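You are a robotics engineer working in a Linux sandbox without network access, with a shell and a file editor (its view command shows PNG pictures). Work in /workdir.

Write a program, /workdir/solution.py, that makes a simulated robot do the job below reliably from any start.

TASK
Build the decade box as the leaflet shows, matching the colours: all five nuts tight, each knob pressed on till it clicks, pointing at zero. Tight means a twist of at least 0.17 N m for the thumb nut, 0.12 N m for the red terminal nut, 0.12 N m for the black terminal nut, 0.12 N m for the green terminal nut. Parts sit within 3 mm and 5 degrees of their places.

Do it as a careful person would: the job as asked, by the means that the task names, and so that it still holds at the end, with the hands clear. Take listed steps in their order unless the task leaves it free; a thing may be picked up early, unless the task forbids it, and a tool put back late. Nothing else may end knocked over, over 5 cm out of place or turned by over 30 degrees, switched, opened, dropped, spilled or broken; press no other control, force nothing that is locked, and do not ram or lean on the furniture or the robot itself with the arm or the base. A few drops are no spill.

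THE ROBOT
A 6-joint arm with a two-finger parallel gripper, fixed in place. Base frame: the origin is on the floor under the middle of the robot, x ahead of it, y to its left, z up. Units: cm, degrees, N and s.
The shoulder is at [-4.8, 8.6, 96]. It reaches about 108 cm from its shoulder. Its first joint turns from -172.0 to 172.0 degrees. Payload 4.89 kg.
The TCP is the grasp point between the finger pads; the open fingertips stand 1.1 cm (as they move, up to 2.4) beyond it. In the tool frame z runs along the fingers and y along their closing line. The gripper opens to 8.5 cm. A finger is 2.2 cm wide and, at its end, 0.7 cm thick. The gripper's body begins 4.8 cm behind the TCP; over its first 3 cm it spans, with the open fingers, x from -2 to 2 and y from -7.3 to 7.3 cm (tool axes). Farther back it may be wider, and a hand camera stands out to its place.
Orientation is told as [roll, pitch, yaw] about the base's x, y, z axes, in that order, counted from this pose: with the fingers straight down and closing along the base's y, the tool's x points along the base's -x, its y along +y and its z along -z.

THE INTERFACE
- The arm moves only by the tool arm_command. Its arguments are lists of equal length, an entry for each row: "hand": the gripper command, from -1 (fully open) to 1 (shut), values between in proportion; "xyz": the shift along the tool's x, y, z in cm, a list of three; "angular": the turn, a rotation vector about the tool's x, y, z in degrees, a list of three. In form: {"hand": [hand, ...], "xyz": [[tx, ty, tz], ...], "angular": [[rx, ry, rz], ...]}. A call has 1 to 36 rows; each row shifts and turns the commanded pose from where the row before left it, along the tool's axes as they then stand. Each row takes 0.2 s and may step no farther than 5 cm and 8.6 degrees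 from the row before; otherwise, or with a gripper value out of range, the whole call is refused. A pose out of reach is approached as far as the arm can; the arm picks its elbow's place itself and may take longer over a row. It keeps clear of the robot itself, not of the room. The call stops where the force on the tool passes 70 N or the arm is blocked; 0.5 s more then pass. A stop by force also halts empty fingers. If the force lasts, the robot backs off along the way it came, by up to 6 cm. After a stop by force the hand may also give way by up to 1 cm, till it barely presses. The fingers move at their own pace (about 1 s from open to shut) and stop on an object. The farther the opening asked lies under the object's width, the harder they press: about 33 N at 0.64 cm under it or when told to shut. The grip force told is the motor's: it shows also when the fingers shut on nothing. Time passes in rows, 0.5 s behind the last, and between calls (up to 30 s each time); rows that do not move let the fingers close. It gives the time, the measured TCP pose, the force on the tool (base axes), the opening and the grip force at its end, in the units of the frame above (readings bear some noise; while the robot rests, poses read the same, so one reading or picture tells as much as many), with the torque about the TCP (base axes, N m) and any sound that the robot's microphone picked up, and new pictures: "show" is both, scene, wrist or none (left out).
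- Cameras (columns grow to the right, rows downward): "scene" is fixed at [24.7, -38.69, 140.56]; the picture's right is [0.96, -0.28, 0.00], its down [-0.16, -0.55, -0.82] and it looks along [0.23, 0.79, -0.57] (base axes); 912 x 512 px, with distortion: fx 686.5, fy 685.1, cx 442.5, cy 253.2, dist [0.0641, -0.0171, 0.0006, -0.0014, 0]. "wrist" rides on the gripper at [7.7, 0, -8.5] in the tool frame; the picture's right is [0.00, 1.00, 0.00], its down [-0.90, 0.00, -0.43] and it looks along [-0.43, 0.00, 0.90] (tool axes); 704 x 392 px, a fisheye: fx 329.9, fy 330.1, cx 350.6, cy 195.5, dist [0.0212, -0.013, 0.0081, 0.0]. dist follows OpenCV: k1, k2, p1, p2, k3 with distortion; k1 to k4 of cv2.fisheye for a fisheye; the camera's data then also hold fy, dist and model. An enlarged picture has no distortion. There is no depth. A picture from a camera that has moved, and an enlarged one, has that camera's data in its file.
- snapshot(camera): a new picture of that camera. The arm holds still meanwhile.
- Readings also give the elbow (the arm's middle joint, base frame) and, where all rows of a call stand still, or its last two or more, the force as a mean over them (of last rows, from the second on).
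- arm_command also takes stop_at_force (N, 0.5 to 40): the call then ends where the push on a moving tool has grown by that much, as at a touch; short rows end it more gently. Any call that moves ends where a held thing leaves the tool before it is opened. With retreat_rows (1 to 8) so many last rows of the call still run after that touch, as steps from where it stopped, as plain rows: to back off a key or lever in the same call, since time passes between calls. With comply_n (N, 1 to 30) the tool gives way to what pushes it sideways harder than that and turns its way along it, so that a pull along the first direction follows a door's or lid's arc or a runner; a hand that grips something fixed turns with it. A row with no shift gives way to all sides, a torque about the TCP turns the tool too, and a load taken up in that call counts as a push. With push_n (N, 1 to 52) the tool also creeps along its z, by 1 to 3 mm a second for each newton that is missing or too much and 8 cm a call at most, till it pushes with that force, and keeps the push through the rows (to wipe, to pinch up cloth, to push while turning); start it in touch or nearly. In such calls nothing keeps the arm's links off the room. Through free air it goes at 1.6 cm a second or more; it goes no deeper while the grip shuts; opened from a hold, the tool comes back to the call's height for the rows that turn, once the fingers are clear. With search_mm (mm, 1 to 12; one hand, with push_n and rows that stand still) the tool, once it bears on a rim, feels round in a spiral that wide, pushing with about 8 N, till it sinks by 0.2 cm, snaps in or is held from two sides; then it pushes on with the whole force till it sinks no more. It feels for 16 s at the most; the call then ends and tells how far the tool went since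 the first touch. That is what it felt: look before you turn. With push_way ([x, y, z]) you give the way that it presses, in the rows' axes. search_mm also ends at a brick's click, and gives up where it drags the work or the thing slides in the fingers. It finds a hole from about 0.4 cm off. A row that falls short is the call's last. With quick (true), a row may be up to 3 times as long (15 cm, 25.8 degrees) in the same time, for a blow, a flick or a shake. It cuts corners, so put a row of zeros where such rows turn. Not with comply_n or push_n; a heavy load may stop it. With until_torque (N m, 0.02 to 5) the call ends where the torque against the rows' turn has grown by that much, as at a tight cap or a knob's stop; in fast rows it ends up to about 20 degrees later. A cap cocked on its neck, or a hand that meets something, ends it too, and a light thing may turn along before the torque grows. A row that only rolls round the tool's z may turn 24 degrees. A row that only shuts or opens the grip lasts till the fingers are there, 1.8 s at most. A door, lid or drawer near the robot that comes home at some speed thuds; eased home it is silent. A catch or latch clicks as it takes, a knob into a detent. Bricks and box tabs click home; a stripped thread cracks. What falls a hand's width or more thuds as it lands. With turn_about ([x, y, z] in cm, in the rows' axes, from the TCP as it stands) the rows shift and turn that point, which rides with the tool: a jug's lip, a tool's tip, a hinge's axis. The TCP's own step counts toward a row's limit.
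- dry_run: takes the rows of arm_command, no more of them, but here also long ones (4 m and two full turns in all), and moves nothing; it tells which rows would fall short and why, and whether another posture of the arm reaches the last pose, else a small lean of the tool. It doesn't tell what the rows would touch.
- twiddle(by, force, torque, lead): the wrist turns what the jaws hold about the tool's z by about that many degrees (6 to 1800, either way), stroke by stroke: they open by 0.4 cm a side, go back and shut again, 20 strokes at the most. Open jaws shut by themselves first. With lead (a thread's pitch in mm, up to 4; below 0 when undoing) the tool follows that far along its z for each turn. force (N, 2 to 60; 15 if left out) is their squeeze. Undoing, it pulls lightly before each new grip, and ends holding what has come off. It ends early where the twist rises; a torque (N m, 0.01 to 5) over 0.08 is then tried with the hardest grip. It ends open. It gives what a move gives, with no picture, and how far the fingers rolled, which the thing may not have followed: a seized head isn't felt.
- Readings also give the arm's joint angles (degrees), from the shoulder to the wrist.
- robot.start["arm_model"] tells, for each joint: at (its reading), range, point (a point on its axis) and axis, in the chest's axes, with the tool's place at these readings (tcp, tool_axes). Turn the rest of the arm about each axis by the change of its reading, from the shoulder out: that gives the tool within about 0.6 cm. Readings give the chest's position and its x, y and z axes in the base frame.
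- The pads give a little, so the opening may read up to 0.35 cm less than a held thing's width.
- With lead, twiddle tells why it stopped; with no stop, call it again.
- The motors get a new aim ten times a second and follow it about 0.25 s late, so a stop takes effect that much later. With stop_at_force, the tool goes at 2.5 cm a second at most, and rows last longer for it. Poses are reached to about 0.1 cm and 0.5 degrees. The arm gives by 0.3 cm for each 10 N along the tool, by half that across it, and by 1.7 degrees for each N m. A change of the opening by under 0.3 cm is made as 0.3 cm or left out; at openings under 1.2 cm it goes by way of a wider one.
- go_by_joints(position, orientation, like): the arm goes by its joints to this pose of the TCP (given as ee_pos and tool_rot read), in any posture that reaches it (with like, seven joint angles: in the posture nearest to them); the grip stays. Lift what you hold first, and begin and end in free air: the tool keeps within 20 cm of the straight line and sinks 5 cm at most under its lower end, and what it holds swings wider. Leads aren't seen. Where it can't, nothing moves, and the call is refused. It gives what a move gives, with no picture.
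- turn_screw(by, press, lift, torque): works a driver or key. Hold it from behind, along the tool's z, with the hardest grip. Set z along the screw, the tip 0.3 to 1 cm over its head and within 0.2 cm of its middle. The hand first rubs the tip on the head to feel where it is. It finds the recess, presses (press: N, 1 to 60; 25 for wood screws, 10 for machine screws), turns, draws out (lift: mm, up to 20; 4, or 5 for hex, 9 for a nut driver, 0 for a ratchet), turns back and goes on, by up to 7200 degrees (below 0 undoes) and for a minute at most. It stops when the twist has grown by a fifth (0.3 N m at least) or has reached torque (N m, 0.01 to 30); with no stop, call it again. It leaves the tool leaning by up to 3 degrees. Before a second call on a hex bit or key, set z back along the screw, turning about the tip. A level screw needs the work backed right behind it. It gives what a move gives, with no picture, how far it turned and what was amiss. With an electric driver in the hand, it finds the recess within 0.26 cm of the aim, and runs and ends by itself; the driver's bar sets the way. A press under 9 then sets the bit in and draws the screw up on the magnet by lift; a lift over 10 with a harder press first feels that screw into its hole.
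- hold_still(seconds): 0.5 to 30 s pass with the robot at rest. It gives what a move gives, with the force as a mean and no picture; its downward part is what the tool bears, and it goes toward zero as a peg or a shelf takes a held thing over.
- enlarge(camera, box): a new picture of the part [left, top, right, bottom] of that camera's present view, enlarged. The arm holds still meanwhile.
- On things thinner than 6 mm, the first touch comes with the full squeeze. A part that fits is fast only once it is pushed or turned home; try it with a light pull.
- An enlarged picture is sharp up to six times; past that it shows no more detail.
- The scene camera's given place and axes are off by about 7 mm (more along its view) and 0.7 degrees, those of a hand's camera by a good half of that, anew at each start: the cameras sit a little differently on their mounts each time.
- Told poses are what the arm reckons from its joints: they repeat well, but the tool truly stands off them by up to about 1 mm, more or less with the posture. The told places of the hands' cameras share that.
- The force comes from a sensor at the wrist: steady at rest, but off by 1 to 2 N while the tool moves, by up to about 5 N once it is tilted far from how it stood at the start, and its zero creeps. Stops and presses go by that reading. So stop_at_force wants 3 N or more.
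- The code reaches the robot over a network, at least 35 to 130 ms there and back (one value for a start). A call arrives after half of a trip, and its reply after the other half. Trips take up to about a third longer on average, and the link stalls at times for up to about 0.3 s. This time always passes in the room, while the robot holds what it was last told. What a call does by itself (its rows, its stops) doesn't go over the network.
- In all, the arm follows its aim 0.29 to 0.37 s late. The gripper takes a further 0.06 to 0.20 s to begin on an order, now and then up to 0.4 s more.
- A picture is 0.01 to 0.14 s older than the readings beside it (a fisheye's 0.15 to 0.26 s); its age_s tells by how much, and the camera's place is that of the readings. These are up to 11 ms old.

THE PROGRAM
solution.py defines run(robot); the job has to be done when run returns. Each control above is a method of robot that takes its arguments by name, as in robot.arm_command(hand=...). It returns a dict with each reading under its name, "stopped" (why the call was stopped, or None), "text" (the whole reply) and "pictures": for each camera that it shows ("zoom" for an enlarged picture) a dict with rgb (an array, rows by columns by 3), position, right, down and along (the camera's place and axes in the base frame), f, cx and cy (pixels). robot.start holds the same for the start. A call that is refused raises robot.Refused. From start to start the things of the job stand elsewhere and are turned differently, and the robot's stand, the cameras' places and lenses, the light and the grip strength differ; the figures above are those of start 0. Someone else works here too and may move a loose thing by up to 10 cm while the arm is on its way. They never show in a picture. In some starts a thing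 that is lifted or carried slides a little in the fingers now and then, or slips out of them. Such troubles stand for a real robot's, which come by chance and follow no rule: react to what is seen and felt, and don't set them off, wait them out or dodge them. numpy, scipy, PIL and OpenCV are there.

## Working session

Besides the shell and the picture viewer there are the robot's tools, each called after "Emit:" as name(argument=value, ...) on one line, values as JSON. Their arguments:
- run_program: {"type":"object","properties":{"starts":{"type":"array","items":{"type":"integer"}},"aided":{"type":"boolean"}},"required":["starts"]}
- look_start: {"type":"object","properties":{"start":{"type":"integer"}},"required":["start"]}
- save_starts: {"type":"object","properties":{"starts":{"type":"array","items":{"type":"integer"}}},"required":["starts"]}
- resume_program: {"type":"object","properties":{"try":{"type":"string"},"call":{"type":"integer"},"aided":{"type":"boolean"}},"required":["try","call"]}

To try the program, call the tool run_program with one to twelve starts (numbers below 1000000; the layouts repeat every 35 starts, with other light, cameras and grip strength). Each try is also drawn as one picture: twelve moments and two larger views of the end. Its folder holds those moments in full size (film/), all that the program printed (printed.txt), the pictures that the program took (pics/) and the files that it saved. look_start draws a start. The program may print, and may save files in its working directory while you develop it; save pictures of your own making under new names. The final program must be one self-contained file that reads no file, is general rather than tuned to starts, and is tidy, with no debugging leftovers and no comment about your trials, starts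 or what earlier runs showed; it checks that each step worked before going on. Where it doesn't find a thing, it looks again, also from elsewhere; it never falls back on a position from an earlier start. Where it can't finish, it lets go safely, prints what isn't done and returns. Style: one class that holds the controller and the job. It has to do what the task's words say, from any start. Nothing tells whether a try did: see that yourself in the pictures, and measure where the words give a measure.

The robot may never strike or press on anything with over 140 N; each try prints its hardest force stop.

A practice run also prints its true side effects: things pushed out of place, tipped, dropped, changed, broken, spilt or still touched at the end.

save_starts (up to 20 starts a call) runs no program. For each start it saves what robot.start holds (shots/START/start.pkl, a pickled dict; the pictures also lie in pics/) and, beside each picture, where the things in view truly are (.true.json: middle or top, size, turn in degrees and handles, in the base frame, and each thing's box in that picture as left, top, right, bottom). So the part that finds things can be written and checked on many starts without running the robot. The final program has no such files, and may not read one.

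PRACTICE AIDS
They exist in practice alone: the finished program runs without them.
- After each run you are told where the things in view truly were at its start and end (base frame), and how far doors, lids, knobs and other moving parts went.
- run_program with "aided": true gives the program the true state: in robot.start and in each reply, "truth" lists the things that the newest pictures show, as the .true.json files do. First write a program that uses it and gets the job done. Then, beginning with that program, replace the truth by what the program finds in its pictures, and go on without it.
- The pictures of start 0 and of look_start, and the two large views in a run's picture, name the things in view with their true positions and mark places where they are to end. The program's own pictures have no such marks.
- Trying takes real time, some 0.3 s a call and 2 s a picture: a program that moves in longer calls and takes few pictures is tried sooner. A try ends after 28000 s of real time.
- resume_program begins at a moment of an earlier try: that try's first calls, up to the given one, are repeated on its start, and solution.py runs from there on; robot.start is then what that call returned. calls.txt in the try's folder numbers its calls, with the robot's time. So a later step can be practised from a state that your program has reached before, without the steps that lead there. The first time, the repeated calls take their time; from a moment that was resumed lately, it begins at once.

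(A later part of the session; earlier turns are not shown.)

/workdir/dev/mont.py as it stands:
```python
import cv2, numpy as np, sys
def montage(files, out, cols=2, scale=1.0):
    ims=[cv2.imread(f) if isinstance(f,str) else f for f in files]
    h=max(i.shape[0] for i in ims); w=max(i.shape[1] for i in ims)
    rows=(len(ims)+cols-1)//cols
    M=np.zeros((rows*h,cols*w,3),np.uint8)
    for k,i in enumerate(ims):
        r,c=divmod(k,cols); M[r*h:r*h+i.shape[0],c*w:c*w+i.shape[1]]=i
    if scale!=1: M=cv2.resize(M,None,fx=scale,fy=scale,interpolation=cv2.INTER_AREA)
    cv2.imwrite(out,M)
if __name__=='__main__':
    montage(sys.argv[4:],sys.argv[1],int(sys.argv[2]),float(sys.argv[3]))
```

View /workdir/view/m1.png

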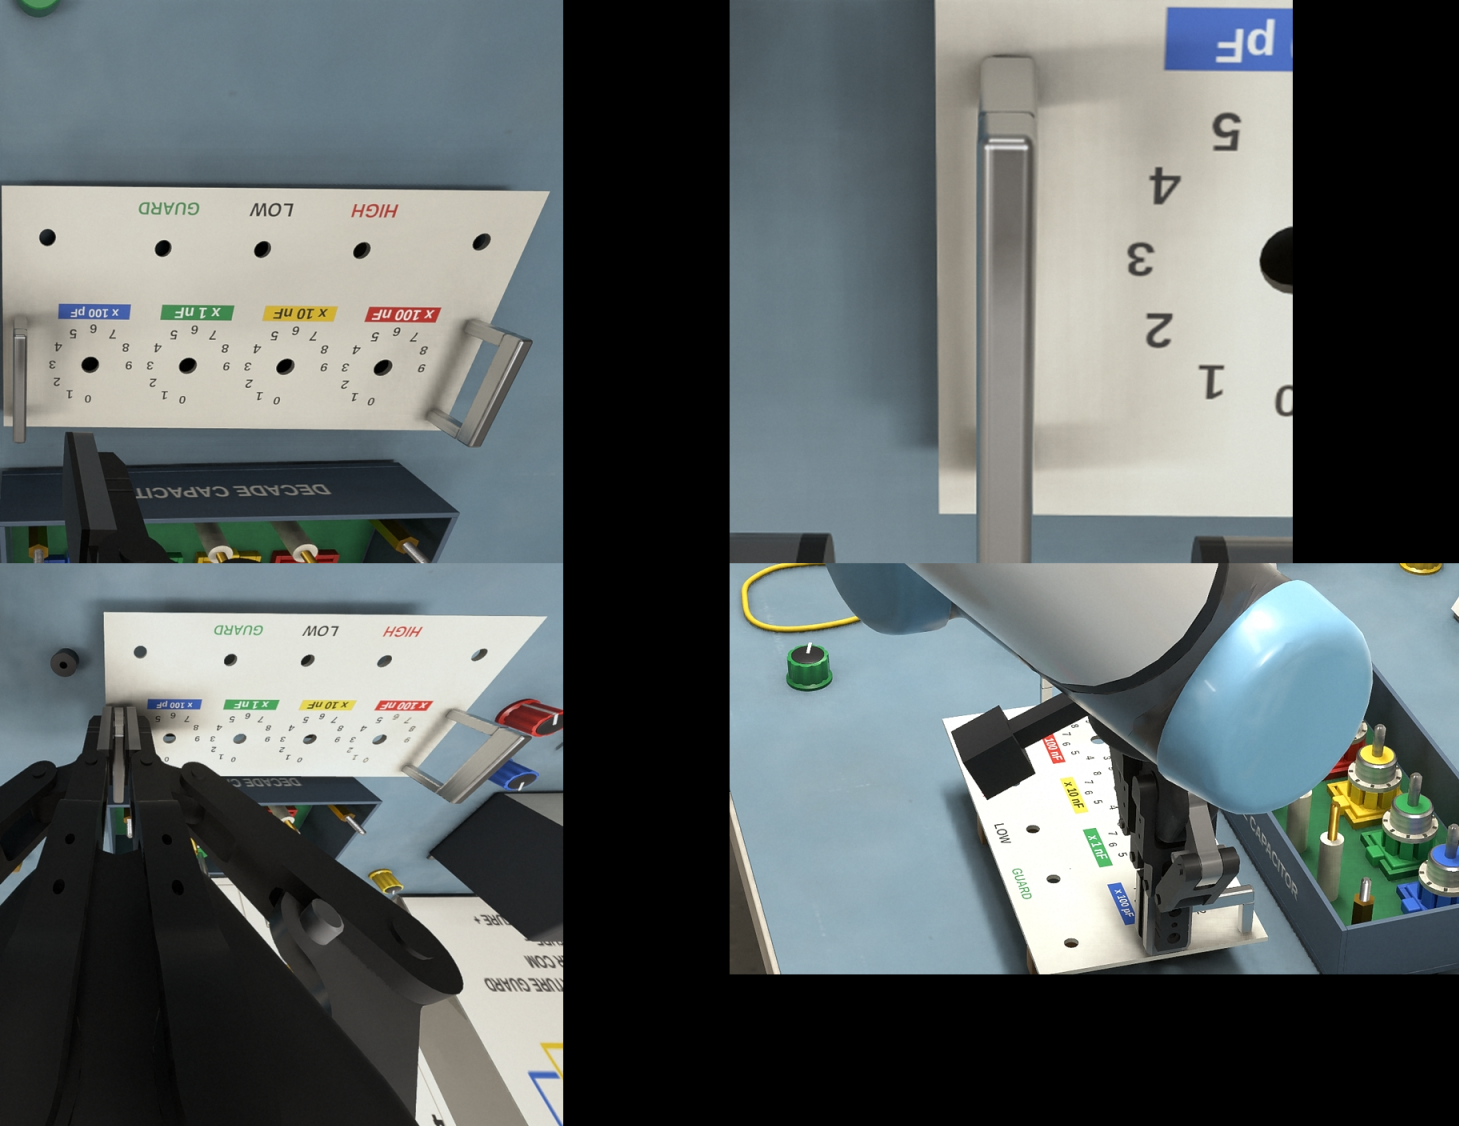

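```bash
cd /workdir; ls; ls dev runs; wc -l dev/*.py
```

```text
dev
pics
runs
shots
solution.py
start0
view
dev:
base.py
cal1.py
ctl0.py
dims.py
e1.py
e2.py
e3.py
e4.py
e5.py
he0.npy
lg.py
meas.py
mont.py
rect.py
t1.py
tools.py
tri.py
vis0.py
vision.py

runs:
001_start0
003_start0
004_start0
005_start0
006_start0
007_start0
008_start0
   51 dev/base.py
   58 dev/cal1.py
   67 dev/ctl0.py
   54 dev/dims.py
   31 dev/e1.py
   21 dev/e2.py
   22 dev/e3.py
   37 dev/e4.py
   34 dev/e5.py
    8 dev/lg.py
   46 dev/meas.py
   12 dev/mont.py
   12 dev/rect.py
   23 dev/t1.py
    9 dev/tools.py
   20 dev/tri.py
   57 dev/vis0.py
  333 dev/vision.py
  895 total
```

```bash
cd /workdir; cat dev/vision.py
```

```text
"""Builds the decade box: switch decks, dial panel, thumb nuts, collars, terminal nuts, knobs.

Units are cm, degrees and N. A pose is a 4 x 4 matrix in the base frame. Things are modelled as
stacks of cylinders and boxes, and are found by matching those models to the wrist pictures.
"""
from types import SimpleNamespace

import cv2
import numpy as np
from scipy import ndimage
from scipy.optimize import least_squares
from scipy.spatial.transform import Rotation

# ---------------------------------------------------------------- geometry

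UP = np.array([0.0, 0.0, 1.0])


def pose(xyz=(0, 0, 0), yaw=0.0, turn=(0, 0, 0)):
    """The pose at xyz, turned by the rotation vector `turn` and then by yaw about z."""
    out = np.eye(4)
    out[:3, :3] = (Rotation.from_euler("z", yaw, degrees=True)
                   * Rotation.from_rotvec(turn, degrees=True)).as_matrix()
    out[:3, 3] = xyz
    return out


def shifted(frame, shift):
    out = frame.copy()
    out[:3, 3] += shift
    return out


def apply(frame, points):
    return np.asarray(points, float) @ frame[:3, :3].T + frame[:3, 3]


def inverse(frame):
    return np.linalg.inv(frame)


def turn_of(frame):
    return Rotation.from_matrix(frame[:3, :3]).as_rotvec(degrees=True)


def yaw_of(frame):
    return np.degrees(np.arctan2(-frame[0, 1], frame[1, 1]))


def tilt_of(frame):
    return np.degrees(np.arccos(np.clip(frame[2, 2], -1, 1)))


def wrap(angle):
    return (angle + 180) % 360 - 180


def heading(angle):
    return np.array([np.cos(np.radians(angle)), np.sin(np.radians(angle)), 0.0])


def length(vector):
    return np.linalg.norm(vector, axis=-1)


def grid(half_x, half_y, step):
    """Level offsets that fill a rectangle about the origin."""
    xs, ys = (step * np.arange(-round(h / step), round(h / step) + 1) for h in (half_x, half_y))
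    x, y = np.meshgrid(xs, ys, indexing="ij")
    return np.stack([x.ravel(), y.ravel(), np.zeros(x.size)], axis=1)


# ---------------------------------------------------------------- models of the things

PAINTS = {"red": (175, 40, 35), "yellow": (200, 160, 30), "green": (35, 135, 65),
          "blue": (35, 70, 180), "brass": (170, 125, 25), "black": (48, 46, 46),
          "hole": (8, 8, 8), "white": (215, 212, 200), "metal": (130, 130, 130),
          "board": (45, 105, 60), "steel": (55, 68, 82), "bench": (105, 130, 148),
          "hand": (25, 25, 25)}
PAINT_NAMES = list(PAINTS)
PAINT_LOGS = np.log(np.array(list(PAINTS.values())) + 25.0)

DIALS = {"red": (-6.9, 2.2), "yellow": (-2.3, 2.2), "green": (2.3, 2.2), "blue": (6.9, 2.2)}
POSTS = {"red": (-4.2, -3.2), "black": (0.0, -3.2), "green": (4.2, -3.2)}
STUDS = [(-9.1, -3.6), (9.1, -3.6)]
HANDLES = [(-10.1, 2.2), (10.1, 2.2)]
BOARD_TOP, SEAT_TOP, RIM, PANEL_TOP, STUD_TOP, POST_TOP = 0.7, 1.2, 4.4, 4.6, 5.6, 6.7
PANEL_REST, HANDLE_TOP = 1.4, 2.8


def disc(paint, radius, bottom, top, at=(0, 0)):
    return SimpleNamespace(round=True, paint=PAINT_NAMES.index(paint),
                           middle=np.array([*at, (bottom + top) / 2]),
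                           half=np.array([radius, radius, (top - bottom) / 2]))


def block(paint, half, bottom, top, at=(0, 0)):
    return SimpleNamespace(round=False, paint=PAINT_NAMES.index(paint),
                           middle=np.array([*at, (bottom + top) / 2]),
                           half=np.array([*half, (top - bottom) / 2]))


def part_shape(kind, colour):
    """A small part, standing on its foot. A deck's key lies along -y, a knob points along +y."""
    if kind == "deck":
        return [block(colour, (1.485, 1.485), 0.06, 0.7), block(colour, (0.48, 0.36), 0.06, 0.68, (0, -1.83)),
                disc(colour, 1.25, 0.7, 2.0), disc("white", 1.44, 2.0, 2.22),
                disc("metal", 1.08, 2.22, 3.44), disc(colour, 0.893, 3.44, 3.46),
                disc("metal", 0.297, 3.46, 5.25)]
    if kind == "knob":
        return [disc(colour, 1.385, 0.02, 0.25), disc(colour, 1.225, 0.25, 1.7), disc("black", 0.99, 1.72, 1.75),
                block("white", (0.09, 0.6), 1.76, 1.79, (0, 0.68)),
                block("metal", (0.085, 0.06), 0.25, 1.76, (0, 1.22)), disc("hole", 0.32, 0, 0.02)]
    foot, radius, top = {"collar": (0.02, 0.935, 1.2), "nut": (0.32, 0.885, 2.08), "thumb": (0.6, 1.175, 1.61)}[kind]
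    stem = [] if kind == "collar" else [disc("brass", 0.65, 0.02, foot)]
    return stem + [disc(colour, radius, foot, top), disc("hole", 0.278, 0, top + 0.02)]


def case_shape():
    shape = [block("steel", (11, 0.12), 0, RIM, (0, y)) for y in (-5.48, 5.48)]
    shape += [block("steel", (0.12, 5.6), 0, RIM, (x, 0)) for x in (-10.88, 10.88)]
    shape += [block("board", (10.76, 5.36), 0, BOARD_TOP)]
    for colour, (x, y) in DIALS.items():
        shape += [block(colour, (1.85, 0.15), BOARD_TOP, SEAT_TOP, (x, y + 1.7))]
        for side in (-1, 1):
            shape += [block(colour, (0.15, 1.85), BOARD_TOP, SEAT_TOP, (x + 1.7 * side, y)),
                      block(colour, (0.5, 0.15), BOARD_TOP, SEAT_TOP, (x + 1.07 * side, y - 1.7))]
    for at in POSTS.values():
        shape += [disc("metal", 0.6, BOARD_TOP, RIM - 0.01, at), disc("white", 0.6, RIM - 0.01, RIM, at),
                  disc("brass", 0.24, RIM, POST_TOP - 0.1, at)]
    for at in STUDS:
        shape += [disc("metal", 0.5, BOARD_TOP, RIM, at), disc("metal", 0.24, RIM, STUD_TOP - 0.1, at)]
    return shape


def panel_shape():
    shape = [block("white", (11, 5.6), 0, 0.2)]
    for colour, (x, y) in DIALS.items():
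        shape += [disc("hole", 0.41, 0.2, 0.202, (x, y)), block(colour, (1.59, 0.35), 0.2, 0.202, (x, -0.42))]
    shape += [disc("hole", 0.35, 0.2, 0.202, at) for at in [*POSTS.values(), *STUDS]]
    for x, y in HANDLES:
        shape += [block("metal", (0.3, 2.5), HANDLE_TOP - 0.8, HANDLE_TOP, (x, y))]
        shape += [block("metal", (0.3, 0.3), 0.2, HANDLE_TOP - 0.8, (x, y + dy)) for dy in (-2.2, 2.2)]
    return shape


def fingertip(opening):
    """How far the fingertips stand beyond the TCP."""
    return np.interp(opening, [0, 2, 3.2, 4.5, 6.5, 8.5], [2.4, 2.43, 2.35, 2.19, 1.8, 1.1])


def finger_shape(opening):
    """What the fingers hide from the wrist camera, in the tool frame."""
    tip, shape = fingertip(opening), []
    for side in (-1, 1):
        shape += [block("hand", (1.2, 0.45), tip - 3.8, tip + 0.1, (0, side * (opening / 2 + 0.42))),
                  block("hand", (1.0, 0.75), tip - 3.8, tip - 0.2, (0, side * (opening / 2 + 0.9))),
                  block("hand", (2.1, 2.2), -9, tip - 3.2, (0, side * (opening / 2 + 2.2)))]
    return shape


def cast(scene, origin, rays, shrink=0.0):
    """For each ray: the paint of what it meets first in a list of (shape, pose), and how far off."""
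    paint, depth = np.full(len(rays), PAINT_NAMES.index("bench")), np.full(len(rays), np.inf)
    for shape, frame in scene:
        start, way = apply(inverse(frame), origin), rays @ frame[:3, :3] + 1e-12
        for solid in shape:
            offset, half = start - solid.middle, np.maximum(solid.half - shrink, 0)
            slabs = (-half - offset) / way, (half - offset) / way
            near, far = np.minimum(*slabs).max(axis=1), np.maximum(*slabs).min(axis=1)
            if solid.round:
                a, b = (way[:, :2] ** 2).sum(axis=1), way[:, :2] @ offset[:2]
                gap = b * b - a * (offset[:2] @ offset[:2] - half[0] ** 2)
                root = np.sqrt(np.maximum(gap, 0))
                near, far = np.maximum(near, (-b - root) / a), np.minimum(far, (-b + root) / a)
            hit = (near < far) & (near > 0) & (near < depth)
            paint[hit], depth[hit] = solid.paint, near[hit]
    return paint, depth


def outline(shape, eye, spacing):
    """Points on the edges of a shape as seen from `eye`, and the edges' directions there."""
    points, tangents = [], []

    def add_line(a, b):
        count = int(length(b - a) / spacing)
        points.extend(a + (b - a) * (i + 0.5) / count for i in range(count))
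        tangents.extend([(b - a) / max(length(b - a), 1e-9)] * count)

    for solid in shape:
        middle, half = solid.middle, solid.half
        levels = [half[2] * UP, -half[2] * UP] if half[2] > 0.02 else [half[2] * UP]
        if solid.round:
            angles = np.linspace(0, 2 * np.pi, max(32, int(6.3 * half[0] / spacing)), endpoint=False)
            ring = np.stack([np.cos(angles), np.sin(angles), 0 * angles], axis=1)
            for level in levels:
                points.extend(middle + level + half[0] * ring)
                tangents.extend(np.cross(UP, ring))
            to_eye = (eye - middle)[:2]
            spread = np.degrees(np.arccos(min(1, half[0] / max(length(to_eye), 1e-9))))
            bearing = np.degrees(np.arctan2(to_eye[1], to_eye[0]))
            corners = [middle + half[0] * heading(bearing + side * spread) for side in (-1, 1)]
        else:
            corners = [middle + half * signs for signs in ((1, 1, 0), (-1, 1, 0), (-1, -1, 0), (1, -1, 0))]
            for level in levels:
                for i in range(4):
                    add_line(corners[i - 1] + level, corners[i] + level)
        if solid.round:
            for corner in corners:
                add_line(corner - half[2] * UP, corner + half[2] * UP)
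    return np.array(points), np.array(tangents)


# ---------------------------------------------------------------- pictures

def make_view(picture, mount=np.eye(4)):
    """A picture with its camera's pose, corrected for how the camera sits on its mount."""
    left, _, right = np.linalg.svd(np.array([picture["right"], picture["down"], picture["along"]]).T)
    told = pose(picture["position"])
    told[:3, :3] = left @ right
    logs = np.log(cv2.GaussianBlur(picture["rgb"].astype(np.float32), (0, 0), 0.8) + 25)
    return SimpleNamespace(told=told, frame=told @ mount, logs=logs, rgb=picture["rgb"],
                           focal=np.array([picture["f"], picture.get("fy", picture["f"])]),
                           centre=np.array([picture["cx"], picture["cy"]]),
                           fisheye=picture.get("model") == "fisheye", dist=picture.get("dist"))


def project(view, points):
    local = apply(inverse(view.frame), points)
    flat = local[..., :2] / np.maximum(local[..., 2:], 1e-3)
    if view.dist is not None:
        r = np.maximum(length(flat), 1e-9)
        if view.fisheye:
            angle = np.arctan(r)
            scale = angle / r * (1 + sum(k * angle ** (2 * i + 2) for i, k in enumerate(view.dist)))
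        else:
            r = np.minimum(r, 1.2)
            scale = 1 + view.dist[0] * r ** 2 + view.dist[1] * r ** 4
        flat = flat * scale[..., None]
    return flat * view.focal + view.centre


def in_picture(view, pixels, margin=2):
    size = np.array(view.logs.shape[1::-1])
    inside = ((pixels > margin) & (pixels < size - 1 - margin)).all(axis=-1)
    return inside & (length(pixels - view.centre) < 1.07 * view.focal[0]) if view.fisheye else inside


def sample(image, pixels):
    """The image's values at a two-dimensional array of pixel positions."""
    pixels = pixels.astype(np.float32)
    return cv2.remap(image, pixels[..., 0], pixels[..., 1], cv2.INTER_LINEAR, borderMode=cv2.BORDER_REPLICATE)


def rays_to(view, points):
    rays = points - view.frame[:3, 3]
    return rays / length(rays)[..., None]


def visible_edges(view, shape, frame, others, spacing):
    """The shape's edge points that should show as a change of colour in this view."""
    eye = view.frame[:3, 3]
    local, tangents = outline(shape, apply(inverse(frame), eye), spacing)
    points = apply(frame, local)
    across = np.cross(rays_to(view, points), tangents @ frame[:3, :3].T)
    across /= np.maximum(length(across), 1e-9)[:, None]
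    scene = [(shape, frame), *others]
    paint_a, paint_b = (cast(scene, eye, rays_to(view, points + step * across))[0] for step in (-0.012, 0.012))
    in_sight = cast(scene, eye, rays_to(view, points), shrink=0.005)[1] > length(points - eye)
    change = PAINT_LOGS[paint_b] - PAINT_LOGS[paint_a]
    grey = change.mean(axis=1, keepdims=True)
    shiny = np.isin(np.stack([paint_a, paint_b]), PAINT_NAMES.index("metal")).any(axis=0)
    change -= grey * np.where(shiny, 1, np.where(length(change - grey) > 0.5, 0.85, 0))[:, None]
    hidden = np.isin(np.stack([paint_a, paint_b]), PAINT_NAMES.index("hand")).any(axis=0)
    keep = (length(change) > 0.45) & in_sight & ~hidden & in_picture(view, project(view, points), 6)
    normals = project(view, points + 0.01 * across) - project(view, points)
    return SimpleNamespace(view=view, local=local[keep], paints=np.stack([paint_a, paint_b], axis=1)[keep],
                           normals=normals[keep] / length(normals[keep])[:, None],
                           change=change[keep] / length(change[keep])[:, None])


def trace_edges(edges, frame, reach):
    """Looks within `reach` cm across each edge for the change of colour that is expected there."""
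    view, points = edges.view, apply(frame, edges.local)
    edges.scale = length(points - view.frame[:3, 3]) / view.focal[0]
    pixels, span = project(view, points), reach / np.median(edges.scale) + 1.5
    steps = np.arange(-span - 1.5, span + 1.6, 0.5)
    strips = sample(view.logs, pixels[:, None] + steps[:, None] * edges.normals[:, None])
    profile = np.einsum("nsc,nc->ns", strips, edges.change)
    rise, steps = profile[:, 6:] - profile[:, :-6], steps[3:-3]
    best = np.clip((rise * np.exp(-0.5 * (steps / span) ** 2)).argmax(axis=1), 1, len(steps) - 2)
    before, peak, after = (rise[np.arange(len(best)), best + i] for i in (-1, 0, 1))
    nudge = np.clip(0.5 * (before - after) / np.minimum(before - 2 * peak + after, -1e-6), -1, 1)
    edges.found = pixels + (steps[best] + 0.5 * nudge)[:, None] * edges.normals
    edges.clear = peak > 0.07


def edge_errors(edges, frame):
    misses = project(edges.view, apply(frame, edges.local)) - edges.found
    return (misses * edges.normals).sum(axis=1) * edges.scale


def fit(views, shape, guess, slack, others=(), reaches=(0.25, 0.12, 0.06, 0.04), spacing=0.1):
    """Refines a pose on the edges in the pictures.

    `slack` tells how far the guess may be off in x, y, z and in turns about these (the shape's axes).
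    The result holds the pose and the share of the expected edges that were seen.
    """
    slack = np.array(slack, float)
    free, change, result = slack > 0, np.zeros(6), SimpleNamespace(pose=guess, share=0.0, edges=[])

    def moved(values):
        change[free] = values
        return guess @ pose(change[:3], turn=change[3:])

    for reach in reaches:
        seen = [visible_edges(view, shape, result.pose, [*others, *view.blinds], spacing) for view in views]
        seen = [edges for edges in seen if len(edges.local) > 5]
        if not seen:
            return result
        for edges in seen:
            trace_edges(edges, result.pose, reach)
        soft = max(reach / 4, 0.012)

        def cost(values):
            errors = np.concatenate([edge_errors(e, moved(values))[e.clear] for e in seen]) / soft
            return np.concatenate([np.sign(errors) * np.sqrt(np.log1p(errors ** 2)), 3 * values / slack[free]])

        result.pose = moved(least_squares(cost, change[free], x_scale=slack[free], max_nfev=15).x)
    for edges in seen:
        edges.good = edges.clear & (abs(edge_errors(edges, result.pose)) < 0.03 + 0.7 * edges.scale)
    result.edges, result.share = seen, np.concatenate([edges.good for edges in seen]).mean()
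    return result
```

```bash
cd /workdir; cat dev/ctl0.py; cat dev/e4.py; cat dev/e5.py; cat dev/lg.py
```

```text
DOWN = np.diag([-1.0, 1.0, -1.0, 1.0])
def upright(xyz, yaw): return pose(xyz, yaw) @ DOWN
np.set_printoptions(precision=3,suppress=True,linewidth=170)
import pickle
class X:
    def __init__(s, robot):
        s.robot=robot; s.take(robot.start); s.aim=s.tool.copy(); s.hand=-1.0 if robot.start['gripper_width']>8 else 1.0 if robot.start['grip_force']>5 else 1-2*robot.start['gripper_width']/8.5
        he=[-0.009,0.087,0.581,0.276,0.089,-0.511]; s.mount=pose(he[:3],turn=he[3:]); s.log=[]
        s.cam=pose([7.69,-0.03,-8.47]); s.cam[:3,:3]=np.array([[0,1,0],[-0.9024,0,-0.431],[-0.431,0,0.9024]]).T
        s.lens=SimpleNamespace(focal=np.array([329.9,330.1]),centre=np.array([350.6,195.5]),fisheye=True,dist=[0.0212,-0.013,0.0081])
    def take(s,r):
        s.last=r; R=np.eye(4); R[:3,:3]=Rotation.from_euler('xyz',r['tool_rot'],degrees=True).as_matrix()
        s.tool=shifted(R@DOWN,r['ee_pos']); s.opening=r['gripper_width']
    def rep(s,tag=''):
        l=s.last; known=('time','ee_pos','tool_rot','ft_force','torque','gripper_width','grip_force','joint','elbow','chest','mean force','truth')
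        extra=[x[:330] for x in l['text'].split('\n') if not x.startswith(known)]
        print(tag,'t',l['time'],l['ee_pos'],l['tool_rot'],'F',l['ft_force'],'T',l['torque'],'w',l['gripper_width'],'g',l['grip_force'],extra)
    def roll(s,T):
        w=T[:3,3]-24.2*T[:3,2]-[6,0,0]; j1=np.arctan2(w[1],w[0])-np.arcsin(13.4/length(w[:2]))
        e=np.cross([-np.sin(j1),np.cos(j1),0],T[:3,2]); return np.degrees(np.arctan2(-e@T[:3,1],e@T[:3,0]))
    def path(s,a,b,step):
        swing=np.cross(a[:3,2],b[:3,2]); ang=np.degrees(np.arctan2(length(swing),a[:3,2]@b[:3,2])); swing=swing/max(length(swing),1e-9)*ang
        ra,rb=s.roll(a),s.roll(b)
        for n in range(max(1,int(np.ceil(length(b[:3,3]-a[:3,3])/step))),400):
            out=[]
            for t in np.arange(1,n+1)/n:
                T=pose(turn=swing*t)@a; T[:3,3]=a[:3,3]+t*(b[:3,3]-a[:3,3])
                out.append(T@pose(yaw=wrap(ra+t*(rb-ra)-s.roll(T))))
            if max(length(turn_of(inverse(p)@q)) for p,q in zip([a]+out,out))<8.4: return out
    def send(s,poses,**o):
        for i in range(0,len(poses),36):
            ch=poses[i:i+36]; steps=[inverse(p)@q for p,q in zip([s.aim]+ch,ch)]
            s.take(s.robot.arm_command(hand=[s.hand]*len(ch),xyz=[x[:3,3].tolist() for x in steps],angular=[turn_of(x).tolist() for x in steps],**o))
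            if s.last['stopped']:
                pts=[s.aim]+ch; k=int(np.argmin([length(p[:3,3]-s.tool[:3,3])+0.02*length(turn_of(inverse(p)@s.tool)) for p in pts]))
                d=pts[min(k+1,len(pts)-1)][:3,3]-pts[max(k-1,0)][:3,3]; d=d/max(length(d),1e-9)
                s.aim=shifted(pts[k],d*((s.tool[:3,3]-pts[k][:3,3])@d)); return False
            s.aim=ch[-1]
        return True
    def move(s,*goals,step=4.5,still=0,**o):
        poses=[];a=s.aim
        for g in goals: poses+=s.path(a,g,step); a=g
        return s.send(poses+[a]*still,**o)
    def grip(s,w,n=1):
        s.hand=float(np.clip(1-2*w/8.5,-1,1)); s.send([s.aim]*n)
    def settle(s,goal,tol=0.03,rise=0.4,n=4):
        for i in range(n):
            err=goal[:3,3]-s.tool[:3,3]; rot=turn_of(goal@inverse(s.tool))
            if length(err[:2])<tol and abs(err[2])<0.08 and length(rot[:2])<0.35 and abs(rot[2])<0.5: break
            s.aim=shifted(pose(turn=-0.5*rot)@shifted(s.aim,-s.aim[:3,3]),s.aim[:3,3]-0.5*err)
            s.move(shifted(goal,[0,0,rise]),step=1,); s.move(goal,still=1,step=0.1)
        print('   settled',i,goal[:3,3]-s.tool[:3,3],turn_of(goal@inverse(s.tool)))
    def zoom(s,points,tag=''):
        s.lens.frame=s.tool@s.cam@s.mount; uv=project(s.lens,points); lo=np.maximum(uv.min(0),0); hi=np.minimum(uv.max(0),[703,391])
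        r=s.robot.enlarge(camera='wrist',box=[int(lo[0]),int(lo[1]),int(hi[0]),int(hi[1])]); p=r['pictures']['zoom']
        v=make_view(p,s.mount); v.blinds=[(finger_shape(s.opening),s.tool)]; s.log.append((tag,p,{k:x for k,x in s.last.items() if k!='pictures'},r.get('truth'))); s.truth=r.get('truth'); return v
    def around(s,c,r,tag=''): return s.zoom(np.array(c)+r*np.r_[np.eye(3),-np.eye(3)],tag)
    def scene(s,c,r,tag=''):
        v=make_view(s.robot.start['pictures']['scene']) if 'scene' in s.robot.start['pictures'] else make_view(s.robot.snapshot(camera='scene')['pictures']['scene'])
        uv=project(v,np.array(c)+r*np.r_[np.eye(3),-np.eye(3)]); lo=np.maximum(uv.min(0),0); hi=np.minimum(uv.max(0),[911,511])
        rr=s.robot.enlarge(camera='scene',box=[int(lo[0]),int(lo[1]),int(hi[0]),int(hi[1])]); s.log.append((tag,rr['pictures']['zoom'],{k:x for k,x in s.last.items() if k!='pictures'},rr.get('truth'))); s.truth=rr.get('truth')
    def show(s,*names):
        for t in s.truth or []:
            if any(n in t['name'] for n in names): print('    TRUE',t['name'],t['centre'],t['yaw'],t['tilt'],t['foot_top_z'],{k:v for k,v in t.items() if k not in('name','centre','yaw','tilt','foot_top_z','size')})
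    def save(s): pickle.dump(s.log,open('log.pkl','wb'))
    def up(s,z): s.move(shifted(s.aim,[0,0,z-s.aim[2,3]]))
def run(robot):
    s=X(robot)
    try: go(s)
    finally: s.save()
def go(s):
    T={t['name']:t for t in s.robot.start['truth']}
    case=pose([64.73,39.6,74],-89.7)
    for yaw in (15,105):
        s.move(upright([45,25,92],yaw),still=2); s.scene([45,25,104],17,'gripper')
    placed=[]
    for colour,pyaw in (('red',0),('green',20),('yellow',0)):
        t=T[colour+' switch deck']; sh=part_shape('deck',colour)
        g=pose([*t['centre'][:2],74],t['yaw'])@pose([0,0.35,0])
        s.move(upright([*g[:2,3],87],pyaw),still=2); s.grip(3.6)
        v=s.around(g[:3,3]+[0,0,2],2.6,'deck')
        r=fit([v],sh,g,[1,1,0,0,0,10]); print(colour,r.pose[:3,3],yaw_of(r.pose),r.share); s.show(colour+' switch')
        if r.share<0.6: continue
        G=upright(r.pose[:3,3]+[0,0,2.4+2.43],pyaw)
        s.move(shifted(G,[0,0,1.2]),still=1); s.settle(shifted(G,[0,0,1.2]))
        s.move(G,step=0.4,stop_at_force=6); s.rep('down'); s.grip(0,2); s.rep('grip')
        held=inverse(s.tool)@r.pose
        v=s.around(r.pose[:3,3]+[0,0,2.2],2.5,'grasped'); r2=fit([v],sh,r.pose,[1,1,0,0,0,10]); print('  grasped',(inverse(s.tool)@r2.pose)[:3,3],yaw_of(r2.pose),r2.share)
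        held=inverse(s.tool)@r2.pose
        s.up(87); s.rep('lift')
        goal=case@pose([*DIALS[colour],BOARD_TOP])@inverse(held)
        s.move(shifted(goal,[0,0,87-goal[2,3]]),still=2); s.rep('over')
        v=s.zoom(apply(case,[[x,y,2] for x in(-9,0,9) for y in(-5,5)]),'case'); r3=fit([v],case_shape(),case,[1,1,.3,0,0,3],[(sh,s.tool@held)]+placed,spacing=.2); case=r3.pose
        print('  case',case[:3,3],yaw_of(case),r3.share)
        v=s.around(apply(s.tool@held,[0,0,2.2]),2.5,'held'); r4=fit([v],sh,s.tool@held,[.5,.5,.5,5,5,10]); d=inverse(s.tool@held)@r4.pose; print('  held',d[:3,3],turn_of(d),r4.share)
        r4=fit([v],sh,s.tool@held,[.5,.5,0,0,0,10]); d=inverse(s.tool@held)@r4.pose; print('  held',d[:3,3],turn_of(d),r4.share); held=held@d
        goal=case@pose([*DIALS[colour],BOARD_TOP])@inverse(held)
        s.move(shifted(goal,[0,0,0.7]),still=1); s.settle(shifted(goal,[0,0,0.7]))
        s.move(shifted(goal,[0,0,-0.4]),step=0.1,stop_at_force=4); s.rep('insert'); print('  off',s.tool[:3,3]-goal[:3,3])
        s.move(shifted(s.aim,[0,0,-0.4]),step=0.1,still=2); s.rep('press'); print('  off',s.tool[:3,3]-goal[:3,3])
        s.move(shifted(s.aim,[0,0,0.35]),step=0.2); s.grip(3.0,2); s.rep('open'); s.up(87)
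        placed.append((sh,case@pose([*DIALS[colour],BOARD_TOP])))
        v=s.around(apply(case,[*DIALS[colour],3]),2.8,'placed'); r5=fit([v],sh,placed[-1][1],[.5,.5,.3,0,0,10],[(case_shape(),case)]); d=inverse(placed[-1][1])@r5.pose; print('  placed',d[:3,3],turn_of(d),r5.share); s.show(colour+' switch','case')
def run(robot):
    s=X(robot)
    try: go(s)
    finally: s.save()
def go(s):
    s.take(s.robot.hold_still(seconds=0.5)); s.aim=s.tool.copy()
    case=pose([64.73,39.6,74],-89.7)
    colour='blue';pyaw=-50;sh=part_shape('deck',colour)
    g=pose([71.8,55.7,74],153)@pose([0,0.35,0])
    s.move(upright([*g[:2,3],87],pyaw),still=2); s.grip(3.6)
    v=s.around(g[:3,3]+[0,0,2],2.6,'deck'); r=fit([v],sh,g,[1,1,0,0,0,10]); print(colour,r.pose[:3,3],yaw_of(r.pose),r.share)
    G=upright(r.pose[:3,3]+[0,0,2.4+2.43],pyaw)
    s.move(shifted(G,[0,0,1.2])); s.move(G,step=0.2,stop_at_force=6); s.grip(0,2); held=inverse(s.tool)@r.pose; held[1,3]=0
    s.up(87); goal=case@pose([*DIALS[colour],BOARD_TOP])@inverse(held)
    s.move(shifted(goal,[0,0,87-goal[2,3]]),shifted(goal,[0,0,1.0])); s.move(shifted(goal,[0,0,0.6]),step=.1); s.settle(shifted(goal,[0,0,0.6]))
    s.move(shifted(goal,[0,0,-0.4]),step=0.1,stop_at_force=4); print('  off',s.tool[:3,3]-goal[:3,3]); s.grip(3.0,2); s.up(88)
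    panel=pose([50.25,40.07,75.42],-91.88); ps=panel_shape()
    corners=[[x,y,0.2] for x in(-11,0,11) for y in(-5.6,5.6)]
    G=panel@pose([10.1,0.6,0.2+0.25+2.42],90)@DOWN
    s.move(shifted(G,[0,0,88-G[2,3]]),still=2); s.grip(2.2)
    v=s.zoom(apply(panel,corners),'panel'); r=fit([v],ps,panel,[1,1,.3,0,0,3],spacing=.2); panel=r.pose; print('panel',panel[:3,3],yaw_of(panel),r.share)
    s.around(apply(panel,[10.1,2.2,1.5]),3,'handle')
    G=panel@pose([10.1,0.6,0.2+0.25+2.42],90)@DOWN
    s.move(shifted(G,[0,0,3])); s.move(G,step=0.3,stop_at_force=6); s.rep('down'); s.grip(0,3); s.rep('grip')
    held=inverse(s.tool)@panel
    def look(tag):
        nonlocal held
        v=s.zoom(apply(s.tool@held,corners),tag); r=fit([v],ps,s.tool@held,[1,1,1,5,5,5],reaches=(0.8,0.5,0.25,0.12,0.06,0.04),spacing=.2)
        d=inverse(s.tool@held)@r.pose; print(tag,'change',d[:3,3],turn_of(d),'world',r.pose[:3,3],turn_of(pose(yaw=-yaw_of(r.pose))@r.pose),yaw_of(r.pose),r.share); held=inverse(s.tool)@r.pose; s.show('panel')
    look('grasped')
    s.move(shifted(s.aim,[0,0,3]),step=0.4,still=3); s.rep('lift'); look('lifted')
    s.take(s.robot.hold_still(seconds=5)); look('later')
    s.scene(apply(s.tool@held,[0,0,0]),13,'side')
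    s.move(shifted(s.aim,[0,0,4]),step=1,still=3); s.rep('lift'); look('lifted2')
import pickle,sys,glob
sys.path.insert(0,'dev')
from mont import montage
R=sorted(glob.glob('runs/*'))[-1]
L=pickle.load(open(R+'/log.pkl','rb'))
ids=[int(x) for x in sys.argv[3:]] or range(len(L))
print([(i,L[i][0]) for i in ids])
montage([L[i][1]['rgb'][...,::-1] for i in ids],'view/m1.png',int(sys.argv[1]),float(sys.argv[2]))
```

```bash
cd /workdir; tail -5 runs/008_start0/calls.txt; cat runs/008_start0/printed.txt; ls runs/008_start0; python3 -c "
import json
for t in json.load(open('shots/0/pics/000_scene.true.json')) if False else []: print(t)
"; ls shots/0 shots/0/pics
```

```text
106 152.7 s enlarge
107 153.0 s snapshot
108 153.1 s enlarge
109 155.1 s arm_command
110 155.2 s enlarge
blue [71.695 55.355 74.   ] 152.2739676471909 0.8656716417910447
   settled 1 [-0.012 -0.015 -0.01 ] [0.13  0.056 0.126]
  off [0.012 0.005 0.49 ]
panel [50.231 40.045 75.422] -91.88530907743062 0.9835858585858586
down t 142.2 [50.46, 29.97, 78.28] [0.2, -0.1, -1.9] F [0.0, -0.4, 0.4] T [0.04, -0.02, 0.02] w 2.22 g 0.2 []
grip t 143.8 [50.46, 29.97, 78.28] [0.1, -0.1, -1.9] F [0.1, -0.4, 0.3] T [0.06, -0.01, 0.01] w 0.59 g 31.6 []
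grasped change [-0.059 -0.008  0.018] [-0.032 -0.141  0.008] world [50.225 40.104 75.439] [-0.032 -0.141  0.   ] -91.87763849755027 0.9655172413793104
    TRUE dial panel [50.2, 40.1, 76.8] -92.0 0 [75.4, 78.2] {}
lift t 146.9 [50.49, 29.92, 81.29] [-0.2, -0.1, -1.9] F [0.0, -0.5, -1.9] T [-0.15, -0.01, 0.0] w 0.59 g 32.6 []
lifted change [-0.024 -0.006 -0.065] [ 0.02  -0.091 -0.06 ] world [50.25  40.063 78.331] [-0.012 -0.532  0.   ] -91.93856494226875 0.9901639344262295
    TRUE dial panel [50.2, 40.1, 79.7] -92.0 0 [78.2, 81.2] {}
later change [ 0.003  0.001 -0.013] [-0.012 -0.045  0.009] world [50.25  40.06  78.319] [-0.024 -0.577  0.   ] -91.9293181578364 0.9950819672131147
    TRUE dial panel [50.2, 40.1, 79.7] -92.0 1 [78.2, 81.2] {}
lift t 155.1 [50.43, 29.9, 85.3] [-0.2, -0.1, -1.9] F [0.4, -0.3, -2.3] T [-0.16, 0.03, -0.02] w 0.59 g 32.3 []
lifted2 change [ 0.007  0.052 -0.009] [-0.018  0.039  0.008] world [50.242 40.031 82.32 ] [-0.042 -0.538  0.   ] -91.92154511169262 0.9917763157894737
    TRUE dial panel [50.2, 40.1, 83.7] -92.0 1 [82.2, 85.2] {}
calls.txt
film
film.png
log.pkl
pics
printed.txt
solution.py
shots/0:
pics
start.pkl

shots/0/pics:
000_scene.json
000_scene.png
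000_scene.true.json
000_wrist.json
000_wrist.png
000_wrist.true.json
```

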